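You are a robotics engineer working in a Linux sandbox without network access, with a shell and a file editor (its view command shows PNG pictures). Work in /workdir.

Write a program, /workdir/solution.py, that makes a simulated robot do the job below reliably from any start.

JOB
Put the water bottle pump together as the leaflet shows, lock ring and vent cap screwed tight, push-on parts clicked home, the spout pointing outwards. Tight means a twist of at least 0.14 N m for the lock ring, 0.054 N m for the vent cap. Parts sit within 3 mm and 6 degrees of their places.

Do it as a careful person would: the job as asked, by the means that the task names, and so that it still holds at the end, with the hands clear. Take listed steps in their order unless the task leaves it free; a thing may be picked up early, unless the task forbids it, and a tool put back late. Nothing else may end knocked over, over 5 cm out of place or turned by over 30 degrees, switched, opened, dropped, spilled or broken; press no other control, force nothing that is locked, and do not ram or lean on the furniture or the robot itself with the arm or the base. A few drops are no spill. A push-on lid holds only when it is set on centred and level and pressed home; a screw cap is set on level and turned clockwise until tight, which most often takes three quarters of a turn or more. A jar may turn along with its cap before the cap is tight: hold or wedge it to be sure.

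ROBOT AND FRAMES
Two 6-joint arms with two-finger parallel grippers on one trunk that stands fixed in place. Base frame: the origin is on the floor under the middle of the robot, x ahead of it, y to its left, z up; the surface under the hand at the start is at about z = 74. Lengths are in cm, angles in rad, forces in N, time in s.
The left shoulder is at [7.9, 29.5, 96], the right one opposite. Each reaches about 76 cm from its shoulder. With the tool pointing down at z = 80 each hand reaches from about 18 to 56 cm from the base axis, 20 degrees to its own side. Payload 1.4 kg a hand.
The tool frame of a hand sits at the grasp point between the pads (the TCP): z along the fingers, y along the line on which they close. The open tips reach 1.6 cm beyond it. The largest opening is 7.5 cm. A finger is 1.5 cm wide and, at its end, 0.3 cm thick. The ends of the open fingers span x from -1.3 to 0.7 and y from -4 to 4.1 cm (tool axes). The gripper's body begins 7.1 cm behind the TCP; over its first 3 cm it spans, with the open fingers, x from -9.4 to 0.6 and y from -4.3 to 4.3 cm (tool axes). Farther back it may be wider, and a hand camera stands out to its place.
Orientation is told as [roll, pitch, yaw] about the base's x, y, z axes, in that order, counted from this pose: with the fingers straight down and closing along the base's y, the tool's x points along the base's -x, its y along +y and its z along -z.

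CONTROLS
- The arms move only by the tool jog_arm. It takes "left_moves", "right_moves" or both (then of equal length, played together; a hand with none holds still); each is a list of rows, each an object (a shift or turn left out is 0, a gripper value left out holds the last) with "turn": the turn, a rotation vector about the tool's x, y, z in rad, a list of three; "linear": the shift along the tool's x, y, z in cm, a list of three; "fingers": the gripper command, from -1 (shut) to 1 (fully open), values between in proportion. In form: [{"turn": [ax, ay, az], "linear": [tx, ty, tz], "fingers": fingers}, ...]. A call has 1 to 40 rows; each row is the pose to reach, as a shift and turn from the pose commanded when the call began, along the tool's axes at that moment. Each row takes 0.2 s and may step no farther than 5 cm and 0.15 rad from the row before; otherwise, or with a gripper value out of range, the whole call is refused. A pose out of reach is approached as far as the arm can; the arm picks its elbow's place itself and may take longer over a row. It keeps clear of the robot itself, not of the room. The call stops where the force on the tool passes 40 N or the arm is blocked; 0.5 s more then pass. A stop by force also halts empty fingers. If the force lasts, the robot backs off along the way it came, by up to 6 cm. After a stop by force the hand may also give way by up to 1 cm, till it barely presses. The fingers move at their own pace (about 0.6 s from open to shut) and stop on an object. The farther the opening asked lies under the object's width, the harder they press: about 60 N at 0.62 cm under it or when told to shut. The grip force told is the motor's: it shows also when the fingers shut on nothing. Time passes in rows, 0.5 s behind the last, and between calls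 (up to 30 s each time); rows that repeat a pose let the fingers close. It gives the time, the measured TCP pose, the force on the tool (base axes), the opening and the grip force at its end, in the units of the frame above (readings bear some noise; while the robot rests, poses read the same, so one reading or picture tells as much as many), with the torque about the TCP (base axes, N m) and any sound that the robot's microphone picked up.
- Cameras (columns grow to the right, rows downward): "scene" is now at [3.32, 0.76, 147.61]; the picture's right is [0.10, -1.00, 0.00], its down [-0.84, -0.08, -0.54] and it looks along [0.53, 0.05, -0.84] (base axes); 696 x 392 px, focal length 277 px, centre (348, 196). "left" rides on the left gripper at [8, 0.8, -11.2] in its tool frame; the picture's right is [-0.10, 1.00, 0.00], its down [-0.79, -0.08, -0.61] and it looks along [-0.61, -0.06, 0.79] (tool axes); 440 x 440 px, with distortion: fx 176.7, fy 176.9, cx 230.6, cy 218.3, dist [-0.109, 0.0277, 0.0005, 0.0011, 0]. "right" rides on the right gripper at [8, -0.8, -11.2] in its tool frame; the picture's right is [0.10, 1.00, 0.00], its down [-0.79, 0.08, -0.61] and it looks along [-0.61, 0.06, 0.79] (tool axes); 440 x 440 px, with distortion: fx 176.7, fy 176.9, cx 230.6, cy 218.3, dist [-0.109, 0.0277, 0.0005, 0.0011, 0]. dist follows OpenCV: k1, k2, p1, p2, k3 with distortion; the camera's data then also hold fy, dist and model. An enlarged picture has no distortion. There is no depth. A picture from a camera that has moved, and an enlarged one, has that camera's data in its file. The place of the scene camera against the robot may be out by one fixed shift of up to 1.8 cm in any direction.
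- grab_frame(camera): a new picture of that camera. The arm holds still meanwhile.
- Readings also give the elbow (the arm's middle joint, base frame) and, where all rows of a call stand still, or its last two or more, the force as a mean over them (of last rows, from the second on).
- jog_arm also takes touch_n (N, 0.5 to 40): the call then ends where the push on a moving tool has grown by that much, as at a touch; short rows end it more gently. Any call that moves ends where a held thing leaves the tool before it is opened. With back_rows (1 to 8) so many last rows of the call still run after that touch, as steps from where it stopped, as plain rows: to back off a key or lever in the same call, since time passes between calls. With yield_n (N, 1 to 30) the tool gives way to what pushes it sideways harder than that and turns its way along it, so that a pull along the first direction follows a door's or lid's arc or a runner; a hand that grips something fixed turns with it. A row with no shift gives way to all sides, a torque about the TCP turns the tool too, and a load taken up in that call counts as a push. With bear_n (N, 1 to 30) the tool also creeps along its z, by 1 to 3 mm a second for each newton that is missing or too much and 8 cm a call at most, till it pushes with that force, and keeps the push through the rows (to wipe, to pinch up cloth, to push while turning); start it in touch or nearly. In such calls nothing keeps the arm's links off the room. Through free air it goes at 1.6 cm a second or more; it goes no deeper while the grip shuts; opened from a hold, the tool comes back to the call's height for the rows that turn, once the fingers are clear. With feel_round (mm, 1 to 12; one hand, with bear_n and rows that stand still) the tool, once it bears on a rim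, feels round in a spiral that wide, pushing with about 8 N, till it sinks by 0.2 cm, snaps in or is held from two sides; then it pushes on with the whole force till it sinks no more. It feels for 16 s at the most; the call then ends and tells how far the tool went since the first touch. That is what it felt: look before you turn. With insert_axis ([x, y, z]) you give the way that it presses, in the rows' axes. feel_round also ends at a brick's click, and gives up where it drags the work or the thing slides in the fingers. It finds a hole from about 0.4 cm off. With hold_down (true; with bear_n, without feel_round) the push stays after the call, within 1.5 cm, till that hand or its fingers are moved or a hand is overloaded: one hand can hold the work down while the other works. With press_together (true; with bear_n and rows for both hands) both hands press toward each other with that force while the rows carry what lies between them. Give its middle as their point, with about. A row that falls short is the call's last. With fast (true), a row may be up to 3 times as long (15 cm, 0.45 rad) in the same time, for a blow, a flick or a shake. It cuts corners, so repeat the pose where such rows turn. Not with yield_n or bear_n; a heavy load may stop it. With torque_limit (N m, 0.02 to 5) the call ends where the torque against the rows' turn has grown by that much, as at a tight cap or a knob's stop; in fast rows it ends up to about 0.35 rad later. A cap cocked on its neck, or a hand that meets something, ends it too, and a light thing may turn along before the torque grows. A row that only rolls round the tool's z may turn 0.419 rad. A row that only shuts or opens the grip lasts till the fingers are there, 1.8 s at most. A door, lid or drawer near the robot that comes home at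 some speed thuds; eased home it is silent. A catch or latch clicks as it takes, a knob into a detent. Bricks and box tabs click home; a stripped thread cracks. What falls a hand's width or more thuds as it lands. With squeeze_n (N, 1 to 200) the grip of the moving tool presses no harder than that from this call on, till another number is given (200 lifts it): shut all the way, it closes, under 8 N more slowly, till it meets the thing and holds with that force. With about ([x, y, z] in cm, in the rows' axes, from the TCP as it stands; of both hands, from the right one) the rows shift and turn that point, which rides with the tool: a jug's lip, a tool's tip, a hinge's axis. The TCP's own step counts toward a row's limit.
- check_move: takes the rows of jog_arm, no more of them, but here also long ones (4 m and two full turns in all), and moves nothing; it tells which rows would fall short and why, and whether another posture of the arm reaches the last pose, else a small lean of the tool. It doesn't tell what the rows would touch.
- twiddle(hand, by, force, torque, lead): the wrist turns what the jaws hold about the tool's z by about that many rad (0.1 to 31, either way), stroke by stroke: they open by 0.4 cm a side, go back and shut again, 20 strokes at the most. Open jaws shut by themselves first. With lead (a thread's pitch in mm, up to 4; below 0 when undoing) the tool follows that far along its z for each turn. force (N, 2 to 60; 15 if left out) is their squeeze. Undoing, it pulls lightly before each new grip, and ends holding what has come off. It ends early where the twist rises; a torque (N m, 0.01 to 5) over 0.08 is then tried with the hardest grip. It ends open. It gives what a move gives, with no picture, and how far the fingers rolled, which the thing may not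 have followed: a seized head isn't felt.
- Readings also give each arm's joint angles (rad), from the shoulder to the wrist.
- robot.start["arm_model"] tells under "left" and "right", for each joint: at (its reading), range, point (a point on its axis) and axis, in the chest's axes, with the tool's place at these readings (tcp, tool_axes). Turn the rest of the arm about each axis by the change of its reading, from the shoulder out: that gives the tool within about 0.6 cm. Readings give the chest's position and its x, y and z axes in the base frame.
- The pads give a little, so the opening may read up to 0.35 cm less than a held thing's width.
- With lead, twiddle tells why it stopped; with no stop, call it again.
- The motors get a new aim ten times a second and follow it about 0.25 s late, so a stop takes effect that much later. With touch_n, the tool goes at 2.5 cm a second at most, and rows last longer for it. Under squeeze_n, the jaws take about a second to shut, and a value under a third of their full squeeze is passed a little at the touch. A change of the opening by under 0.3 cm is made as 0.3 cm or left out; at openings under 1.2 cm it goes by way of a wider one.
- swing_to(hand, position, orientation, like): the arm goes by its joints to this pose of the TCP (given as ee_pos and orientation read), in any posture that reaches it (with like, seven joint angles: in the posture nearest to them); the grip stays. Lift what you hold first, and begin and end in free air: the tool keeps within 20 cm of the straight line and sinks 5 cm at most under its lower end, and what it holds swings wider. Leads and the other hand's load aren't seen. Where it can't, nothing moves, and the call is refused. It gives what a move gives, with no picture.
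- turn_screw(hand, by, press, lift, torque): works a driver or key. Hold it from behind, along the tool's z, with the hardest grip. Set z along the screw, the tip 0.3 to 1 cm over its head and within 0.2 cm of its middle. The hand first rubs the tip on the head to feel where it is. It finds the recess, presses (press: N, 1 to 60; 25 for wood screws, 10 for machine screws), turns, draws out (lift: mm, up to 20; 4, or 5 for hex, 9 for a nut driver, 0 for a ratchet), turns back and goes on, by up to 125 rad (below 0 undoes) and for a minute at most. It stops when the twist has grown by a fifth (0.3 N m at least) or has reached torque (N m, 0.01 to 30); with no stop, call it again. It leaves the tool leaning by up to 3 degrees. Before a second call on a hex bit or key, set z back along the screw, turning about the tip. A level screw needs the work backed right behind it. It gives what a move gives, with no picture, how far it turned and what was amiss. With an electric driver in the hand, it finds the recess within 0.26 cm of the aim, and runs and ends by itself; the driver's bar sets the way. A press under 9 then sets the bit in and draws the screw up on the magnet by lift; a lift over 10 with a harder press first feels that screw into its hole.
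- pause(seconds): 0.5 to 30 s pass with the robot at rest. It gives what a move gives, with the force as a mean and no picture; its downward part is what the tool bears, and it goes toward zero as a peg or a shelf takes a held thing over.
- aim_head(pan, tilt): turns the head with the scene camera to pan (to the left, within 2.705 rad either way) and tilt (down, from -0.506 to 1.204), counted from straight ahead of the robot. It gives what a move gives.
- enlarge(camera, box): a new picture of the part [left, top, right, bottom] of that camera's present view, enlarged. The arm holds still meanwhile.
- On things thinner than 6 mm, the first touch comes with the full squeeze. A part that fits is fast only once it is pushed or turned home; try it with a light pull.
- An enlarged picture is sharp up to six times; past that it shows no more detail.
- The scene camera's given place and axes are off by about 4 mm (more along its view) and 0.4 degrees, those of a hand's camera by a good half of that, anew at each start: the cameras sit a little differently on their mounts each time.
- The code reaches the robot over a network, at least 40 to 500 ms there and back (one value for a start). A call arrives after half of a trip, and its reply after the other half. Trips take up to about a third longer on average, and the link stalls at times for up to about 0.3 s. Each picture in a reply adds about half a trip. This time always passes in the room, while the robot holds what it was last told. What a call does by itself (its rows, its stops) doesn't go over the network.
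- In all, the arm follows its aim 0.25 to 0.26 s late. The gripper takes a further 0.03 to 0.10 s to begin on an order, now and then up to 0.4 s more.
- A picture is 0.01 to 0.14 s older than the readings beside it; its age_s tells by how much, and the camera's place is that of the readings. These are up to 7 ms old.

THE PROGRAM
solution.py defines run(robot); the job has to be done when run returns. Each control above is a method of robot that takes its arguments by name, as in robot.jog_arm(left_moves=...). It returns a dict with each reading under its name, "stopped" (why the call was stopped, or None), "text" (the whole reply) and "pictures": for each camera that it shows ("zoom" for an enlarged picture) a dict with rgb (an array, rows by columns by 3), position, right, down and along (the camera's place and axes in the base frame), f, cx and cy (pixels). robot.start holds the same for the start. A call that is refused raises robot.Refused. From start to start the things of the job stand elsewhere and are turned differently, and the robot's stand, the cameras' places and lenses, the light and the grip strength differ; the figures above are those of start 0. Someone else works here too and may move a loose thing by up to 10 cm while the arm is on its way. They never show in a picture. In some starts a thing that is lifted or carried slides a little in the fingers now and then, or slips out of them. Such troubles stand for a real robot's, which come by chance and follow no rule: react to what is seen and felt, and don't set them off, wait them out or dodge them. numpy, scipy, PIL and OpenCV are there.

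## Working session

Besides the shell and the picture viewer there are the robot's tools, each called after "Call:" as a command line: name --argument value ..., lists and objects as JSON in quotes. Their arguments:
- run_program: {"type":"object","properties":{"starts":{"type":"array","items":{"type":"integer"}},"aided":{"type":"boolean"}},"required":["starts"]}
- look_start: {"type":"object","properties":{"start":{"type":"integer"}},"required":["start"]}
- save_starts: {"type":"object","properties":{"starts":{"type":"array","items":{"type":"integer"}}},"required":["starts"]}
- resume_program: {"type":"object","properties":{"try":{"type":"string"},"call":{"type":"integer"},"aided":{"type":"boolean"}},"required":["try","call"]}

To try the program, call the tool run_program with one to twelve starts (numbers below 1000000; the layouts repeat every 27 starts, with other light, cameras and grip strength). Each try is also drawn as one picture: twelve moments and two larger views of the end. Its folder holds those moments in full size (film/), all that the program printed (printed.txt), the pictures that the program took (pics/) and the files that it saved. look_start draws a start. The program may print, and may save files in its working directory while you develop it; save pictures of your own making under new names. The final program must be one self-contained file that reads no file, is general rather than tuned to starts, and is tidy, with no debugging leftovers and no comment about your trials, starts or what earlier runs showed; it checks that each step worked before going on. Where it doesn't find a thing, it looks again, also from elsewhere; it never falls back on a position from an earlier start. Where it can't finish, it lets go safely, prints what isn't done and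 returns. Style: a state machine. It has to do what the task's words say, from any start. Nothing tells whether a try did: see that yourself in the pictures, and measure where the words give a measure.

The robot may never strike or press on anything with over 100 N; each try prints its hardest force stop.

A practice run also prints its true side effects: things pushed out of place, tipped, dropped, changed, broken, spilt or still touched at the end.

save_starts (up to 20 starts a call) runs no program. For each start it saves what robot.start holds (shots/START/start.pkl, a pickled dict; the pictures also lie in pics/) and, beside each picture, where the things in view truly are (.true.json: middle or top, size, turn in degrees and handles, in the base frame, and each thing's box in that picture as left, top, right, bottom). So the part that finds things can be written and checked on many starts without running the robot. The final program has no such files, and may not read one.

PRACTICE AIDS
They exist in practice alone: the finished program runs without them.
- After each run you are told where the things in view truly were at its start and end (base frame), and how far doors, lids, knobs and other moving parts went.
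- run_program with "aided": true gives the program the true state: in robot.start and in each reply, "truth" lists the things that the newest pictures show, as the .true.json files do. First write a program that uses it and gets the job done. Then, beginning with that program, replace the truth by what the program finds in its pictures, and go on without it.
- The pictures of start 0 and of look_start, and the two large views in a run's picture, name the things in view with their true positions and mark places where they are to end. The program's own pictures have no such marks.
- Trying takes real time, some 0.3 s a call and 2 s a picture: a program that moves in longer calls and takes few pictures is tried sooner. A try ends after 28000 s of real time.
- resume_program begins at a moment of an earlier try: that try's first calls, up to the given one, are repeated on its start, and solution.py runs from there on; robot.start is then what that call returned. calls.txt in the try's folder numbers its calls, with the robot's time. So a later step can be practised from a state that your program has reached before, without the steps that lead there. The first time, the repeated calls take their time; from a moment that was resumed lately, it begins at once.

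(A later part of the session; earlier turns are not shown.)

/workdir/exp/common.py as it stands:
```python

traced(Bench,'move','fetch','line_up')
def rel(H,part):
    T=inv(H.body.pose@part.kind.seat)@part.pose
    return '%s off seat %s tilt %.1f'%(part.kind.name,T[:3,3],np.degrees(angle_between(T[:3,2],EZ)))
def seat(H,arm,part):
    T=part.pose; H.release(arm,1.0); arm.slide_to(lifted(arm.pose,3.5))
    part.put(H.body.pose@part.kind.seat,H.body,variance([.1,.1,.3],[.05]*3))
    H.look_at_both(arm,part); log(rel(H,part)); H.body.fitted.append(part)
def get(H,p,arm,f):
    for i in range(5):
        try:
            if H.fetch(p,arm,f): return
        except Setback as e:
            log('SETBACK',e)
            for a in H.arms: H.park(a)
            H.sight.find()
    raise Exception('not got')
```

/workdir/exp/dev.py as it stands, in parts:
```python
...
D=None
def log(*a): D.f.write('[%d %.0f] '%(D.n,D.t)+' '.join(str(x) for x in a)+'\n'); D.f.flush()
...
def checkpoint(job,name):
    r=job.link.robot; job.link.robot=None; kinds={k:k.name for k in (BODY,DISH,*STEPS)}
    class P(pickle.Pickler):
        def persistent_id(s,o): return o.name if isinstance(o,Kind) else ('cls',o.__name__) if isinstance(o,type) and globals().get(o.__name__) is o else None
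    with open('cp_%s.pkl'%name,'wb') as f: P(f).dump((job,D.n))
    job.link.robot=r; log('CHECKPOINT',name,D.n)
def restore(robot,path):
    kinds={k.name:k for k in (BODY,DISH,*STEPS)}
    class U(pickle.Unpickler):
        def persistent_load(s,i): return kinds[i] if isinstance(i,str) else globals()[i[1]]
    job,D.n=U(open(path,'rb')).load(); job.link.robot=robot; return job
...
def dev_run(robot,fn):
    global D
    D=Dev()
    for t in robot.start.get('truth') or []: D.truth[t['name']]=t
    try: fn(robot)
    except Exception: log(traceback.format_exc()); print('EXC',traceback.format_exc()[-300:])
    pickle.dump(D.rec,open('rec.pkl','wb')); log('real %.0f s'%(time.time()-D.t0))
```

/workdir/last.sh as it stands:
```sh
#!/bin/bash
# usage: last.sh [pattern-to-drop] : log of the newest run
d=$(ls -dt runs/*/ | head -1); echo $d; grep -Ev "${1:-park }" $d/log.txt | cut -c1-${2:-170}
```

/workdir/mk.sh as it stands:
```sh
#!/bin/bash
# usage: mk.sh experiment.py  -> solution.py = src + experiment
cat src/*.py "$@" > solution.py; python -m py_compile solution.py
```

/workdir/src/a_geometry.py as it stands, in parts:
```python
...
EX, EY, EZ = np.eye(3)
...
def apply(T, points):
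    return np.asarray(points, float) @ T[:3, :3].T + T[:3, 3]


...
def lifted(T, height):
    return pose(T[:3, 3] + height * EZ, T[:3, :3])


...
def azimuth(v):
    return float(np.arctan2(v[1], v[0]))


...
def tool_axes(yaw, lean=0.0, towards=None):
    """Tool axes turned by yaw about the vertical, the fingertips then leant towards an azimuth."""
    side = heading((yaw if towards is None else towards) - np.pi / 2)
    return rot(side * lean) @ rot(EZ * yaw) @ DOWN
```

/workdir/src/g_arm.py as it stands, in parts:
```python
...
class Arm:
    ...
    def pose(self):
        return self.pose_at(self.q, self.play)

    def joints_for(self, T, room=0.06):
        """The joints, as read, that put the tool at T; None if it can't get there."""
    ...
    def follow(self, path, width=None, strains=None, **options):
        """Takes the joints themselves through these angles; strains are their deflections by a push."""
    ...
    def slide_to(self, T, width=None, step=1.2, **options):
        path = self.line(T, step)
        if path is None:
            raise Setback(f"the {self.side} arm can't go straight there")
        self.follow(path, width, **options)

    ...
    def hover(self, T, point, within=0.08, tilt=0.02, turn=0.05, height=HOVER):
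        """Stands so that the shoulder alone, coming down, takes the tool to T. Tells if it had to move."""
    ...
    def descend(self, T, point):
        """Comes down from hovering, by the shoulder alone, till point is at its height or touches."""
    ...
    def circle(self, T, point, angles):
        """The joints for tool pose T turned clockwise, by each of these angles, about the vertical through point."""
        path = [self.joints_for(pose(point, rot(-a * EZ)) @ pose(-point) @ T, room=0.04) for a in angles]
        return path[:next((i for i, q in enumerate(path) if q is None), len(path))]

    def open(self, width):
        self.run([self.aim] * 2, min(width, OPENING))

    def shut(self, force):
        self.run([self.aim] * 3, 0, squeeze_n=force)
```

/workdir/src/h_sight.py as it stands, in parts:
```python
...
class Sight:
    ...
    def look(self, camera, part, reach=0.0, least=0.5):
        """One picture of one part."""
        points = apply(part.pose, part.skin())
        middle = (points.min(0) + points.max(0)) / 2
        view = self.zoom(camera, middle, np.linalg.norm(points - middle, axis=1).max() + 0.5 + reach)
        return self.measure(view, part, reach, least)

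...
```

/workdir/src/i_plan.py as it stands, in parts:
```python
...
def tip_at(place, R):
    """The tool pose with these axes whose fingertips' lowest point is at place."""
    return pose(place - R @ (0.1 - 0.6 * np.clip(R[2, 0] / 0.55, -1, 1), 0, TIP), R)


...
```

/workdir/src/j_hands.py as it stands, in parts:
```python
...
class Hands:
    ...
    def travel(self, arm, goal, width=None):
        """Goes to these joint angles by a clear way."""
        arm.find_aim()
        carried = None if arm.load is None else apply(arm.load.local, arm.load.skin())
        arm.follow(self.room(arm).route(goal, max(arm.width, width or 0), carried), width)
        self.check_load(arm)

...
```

View /workdir/tmp/m.png

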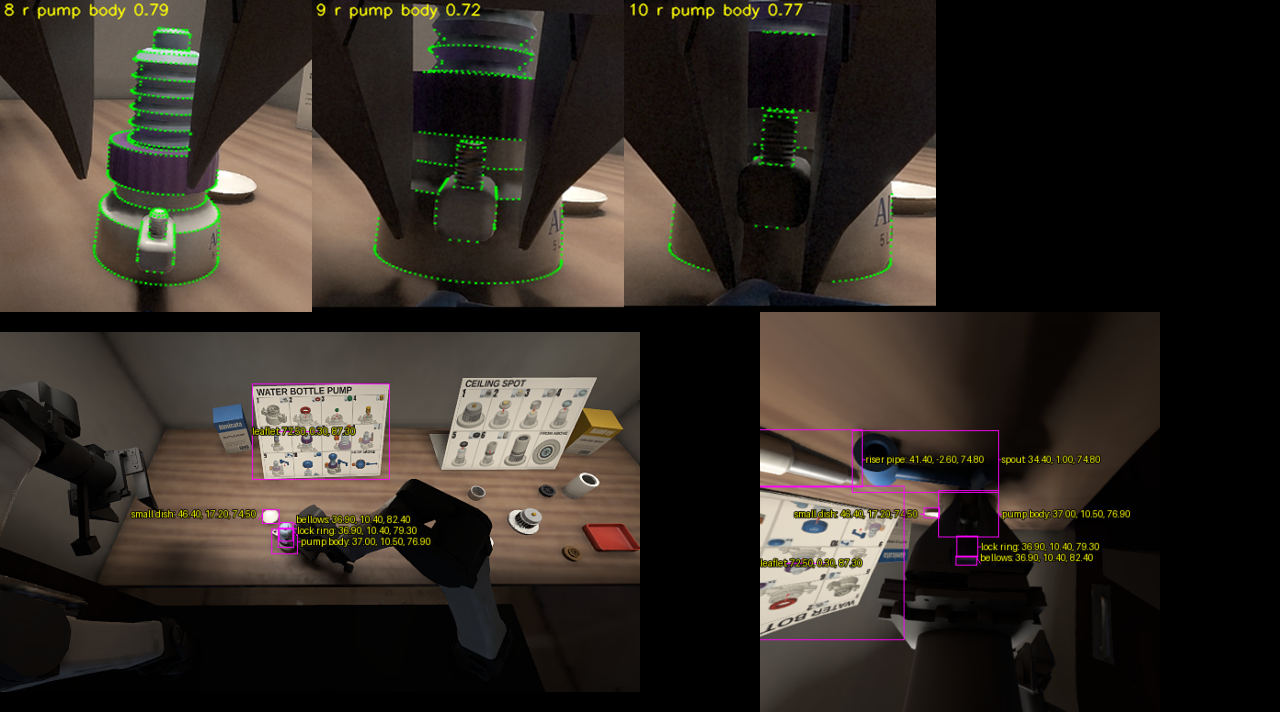

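```bash
cd /workdir && cat > exp/e12.py <<'E'
def tr(H):
    b,r=D.truth['pump body'],D.truth['lock ring']; return 'body %d rel %d z %.1f'%(b['yaw'],(r['yaw']-b['yaw'])%360,r['centre'][2])
def main(robot):
    H=restore(robot,'/workdir/runs/022_start0/cp_held.pkl'); S=H.sight; L,R=H.arms; b=H.body
    yaw=azimuth(b.pose[:3,0])
    def tool(a): return tip_at(apply(b.pose,4.9*EZ),tool_axes(yaw+a,-.4))
    T=tool(.4); H.travel(L,L.joints_for(pose(T[:3,3]-8*T[:3,2],T[:3,:3])),7.5); S.look(L,b)
    T=tool(.4); L.slide_to(lifted(T,1.2)); S.look(L,b); T=tool(.4); pt=apply(b.pose,4.9*EZ); L.hover(T,pt,within=.15,height=.02); L.descend(T,pt); S.look(S.head,b); log(tr(H))
    checkpoint(H,'atring')
    for f in (0,2,3,5,8,12,20,40,60):
        pt=apply(b.pose,4.9*EZ); T=tool(.4)
        if f: L.shut(f)
        w=L.width; path=L.circle(T,pt,np.arange(1,9)*.1)
        for i in (0,4):
            L.follow(path[i:i+4]); log(' ',f,w,L.grip_force,((L.aim-L.q)*1000).round(),L.wrench.round(),'R',((R.aim-R.q-R.strain)*1000).round(),R.wrench.round())
        S.look(S.head,b); log('loaded',tr(H)); L.open(7.2); S.look(S.head,b); log('free',tr(H))
        L.follow(L.circle(tool(.4),apply(b.pose,4.9*EZ),np.arange(8,-1,-1)*.1))
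def run(robot): dev_run(robot,main)
E
./mk.sh exp/dev.py exp/common.py exp/e12.py
```

```text
(no output)
```

Call:
resume_program --try "022_start0" --call 525 --aided true

```text
start 0: the program ran to its end; ended at 739 s after 69 calls; force stops 0; side effects: pump body is still touched; picture: runs/023_start0/film.png
truly, at the start (base frame, cm): pump body middle [49.0, 1.4, 76.9], turned -98.0 degrees; seal ring middle [57.8, -2.6, 74.4], turned -31.0 degrees; valve ball middle [46.4, 17.2, 75.2], turned -120.0 degrees; bellows middle [34.6, 19.7, 77.6], turned 105.0 degrees; valve cage middle [47.1, 29.6, 75.3], turned 165.0 degrees; lock ring middle [50.5, -13.4, 74.9], turned 114.0 degrees; vent cap middle [42.8, -12.9, 74.8], turned 132.0 degrees; riser pipe middle [41.4, -2.6, 74.8], turned 158.0 degrees; spout middle [34.4, 1.0, 74.8], turned 129.0 degrees; press top middle [51.0, -25.9, 75.0], turned -49.0 degrees; new lamp disc middle [37.0, -50.0, 74.9], turned -90.0 degrees; small dish middle [46.4, 17.2, 74.5], turned -120.0 degrees; frosted lens middle [47.0, -47.0, 74.8], turned -90.0 degrees; spot lamp base middle [44.0, -65.0, 76.9], turned -90.0 degrees; reflector middle [55.0, -53.0, 75.2], turned -90.0 degrees; burnt lamp disc middle [33.0, -75.0, 74.9], turned -90.0 degrees
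truly, at the end (base frame, cm): pump body middle [38.8, 11.2, 77.0], turned 54.0 degrees; bellows middle [38.6, 11.1, 82.5], turned -83.0 degrees; lock ring middle [38.7, 11.1, 79.4], turned 5.0 degrees; riser pipe middle [41.4, -2.6, 74.8], turned 158.0 degrees; spout middle [34.4, 1.0, 74.8], turned 129.0 degrees; press top middle [51.0, -25.9, 75.0], turned -49.0 degrees; small dish middle [46.4, 17.2, 74.5], turned -120.0 degrees; leaflet middle [72.5, 0.3, 87.3], turned -88.0 degrees
```

```bash
cd /workdir && ./last.sh 'fit#|CHECK'
```

```text
runs/023_start0/
[530 652]   hover l 1 calls; miss [0.02 0.09 0.  ] [ 0.1 -0.1  1. ] up 14 lag [ 5 21  8 -6 12  7]
[531 654]   descend [-0.06 -0.05 -0.16 -0.07  0.32 -0.95] F [-2.  2.  3. -5.  1. -6.]
[532 654] body 59 rel 319 z 79.3
[533 655]   0 7.46 0.2 [  9.  25. -18.  38.  21. -33.] [ -6.   2.   2. -11.  -9.   9.] R [  1.  18.  -1. -16.   5.  -1.] [-3. -4. 14.  7. -7.  4.]
[534 656]   0 7.46 0.1 [  7.  24. -17.  34.  23. -32.] [ -8.   3.   2. -10.  -8.   7.] R [  1.  18.  -1. -16.   5.  -1.] [-3. -4. 16.  7. -9. -3.]
[535 656] loaded body 59 rel 319 z 79.3
[537 658] free body 59 rel 319 z 79.3
[540 665]   2 5.81 5.1 [ 11.  22. -18.  29.  21. -28.] [-7.  1.  2. -9.  1. 20.] R [  1.  18.  -1. -17.   5.  -4.] [ -4.  -5.  14.  -3. -14.  -3.]
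[541 666]   2 5.81 21.4 [ 12.  24. -21.  31.  23. -42.] [-7.  1.  1. -3.  5. 35.] R [  0.  18.  -1. -16.   3.  -6.] [ -4.  -3.  15. -12. -19. -20.]
[542 666] loaded body 59 rel 315 z 79.3
[544 668] free body 59 rel 315 z 79.3
[547 674]   3 5.81 5.6 [  8.  26. -24.  32.  21. -53.] [ -6.   1.   0. -12.   0.  19.] R [  0.  18.  -0. -16.   2.  -7.] [ -3.  -3.  16. -12. -16. -16.]
[548 676]   3 5.81 5.4 [  9.  23. -17.  25.  23. -44.] [ -9.   2.   1. -11. -10.  25.] R [  0.  18.  -0. -17.   2.  -8.] [ -4.  -3.  16.  -8. -14. -21.]
[549 676] loaded body 58 rel 313 z 79.3
[551 677] free body 58 rel 313 z 79.3
[554 684]   5 5.77 6.1 [  7.  24. -19.  27.  23. -51.] [ -6.   1.   1. -13.  -3.  24.] R [  0.  18.   0. -17.   0.  -9.] [ -3.  -3.  15. -18. -18. -21.]
[555 686]   5 5.77 5.8 [  9.  25. -22.  29.  25. -44.] [-6.  2.  1. -1. 21. 29.] R [  0.  18.   0. -17.   0. -11.] [ -4.  -4.  16.  -4. -20. -19.]
[556 686] loaded body 58 rel 311 z 79.3
[558 688] free body 58 rel 311 z 79.3
[561 694]   8 5.77 6.6 [  5.  22. -16.  27.  26. -39.] [ -8.   2.   1. -11.  -1.  28.] R [ -1.  18.   1. -17.  -4. -15.] [ -3.  -2.  15. -11.  -3. -21.]
[562 696]   8 5.77 7.4 [  9.  28. -27.  31.  30. -54.] [-8.  2.  0. -7. -7. 32.] R [ -1.  17.   1. -18.  -2. -14.] [ -2.  -2.  15. -27.  -7. -20.]
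[563 696] loaded body 58 rel 311 z 79.3
[565 698] free body 58 rel 311 z 79.3
[568 704]   12 5.74 10.0 [  8.  24. -21.  31.  28. -53.] [ -8.   2.   1. -11.  -9.  41.] R [ -1.  17.   0. -15.  -5. -19.] [ -2.  -2.  15.  -4.  -6. -30.]
[569 706]   12 5.74 9.9 [ 11.  27. -23.  29.  27. -53.] [-9.  2.  1. -9. -9. 40.] R [ -1.  17.   1. -15.  -5. -19.] [ -2.  -1.  15. -23.  -4. -30.]
[570 706] loaded body 58 rel 310 z 79.3
[572 707] free body 58 rel 311 z 79.3
[575 714]   20 5.74 16.6 [ 11.  24. -19.  25.  24. -65.] [ -5.   1.   1. -12.   5.  51.] R [ -2.  18.   0. -15.  -8. -22.] [ -2.  -2.  14. -10. -13. -33.]
[576 716]   20 5.74 17.4 [ 13.  24. -19.  22.  35. -67.] [-10.   2.   1.  -8. -10.  59.] R [ -2.  17.   1. -15.  -8. -26.] [ -2.  -1.  14. -18. -15. -45.]
[577 716] loaded body 57 rel 311 z 79.3
[579 717] free body 57 rel 311 z 79.3
[582 723]   40 5.71 36.6 [ 15.  25. -17.  32.  23. -94.] [ -6.   2.   2. -13.  -5.  50.] R [ -2.  14.   0.  -2. -19. -54.] [ -3.  -1.  13.  -1.  -8. -54.]
[583 725]   40 5.71 29.6 [ 31.  30.  -6.  41.   2. -82.] [ -8.   5.   2.  -9. -12.  73.] R [ -2.  14.   0.  -2. -21. -60.] [ -2.  -1.  13.  -2. -14. -67.]
[584 725] loaded body 53 rel 311 z 79.4
[586 727] free body 55 rel 311 z 79.4
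[589 732]   60 5.67 59.5 [  12.   26.  -25.   76.   39. -194.] [ -7.  -1.   0.  -5. -17. 179.] R [  -0.    8.    0.   20.  -51. -101.] [  -2.    2.    9.    0.  -14. -137
[590 734]   60 5.67 60.0 [  16.   24.   -8.   96.   64. -209.] [ -5.  -2.   0.  13.  16. 158.] R [ -5.   7.   2.  18. -52. -75.] [  -3.    1.    9.  -17.  -51. -119.]
[591 734] loaded body 22 rel 310 z 79.4
[593 736] free body 54 rel 311 z 79.4
[594 739] real 113 s
```

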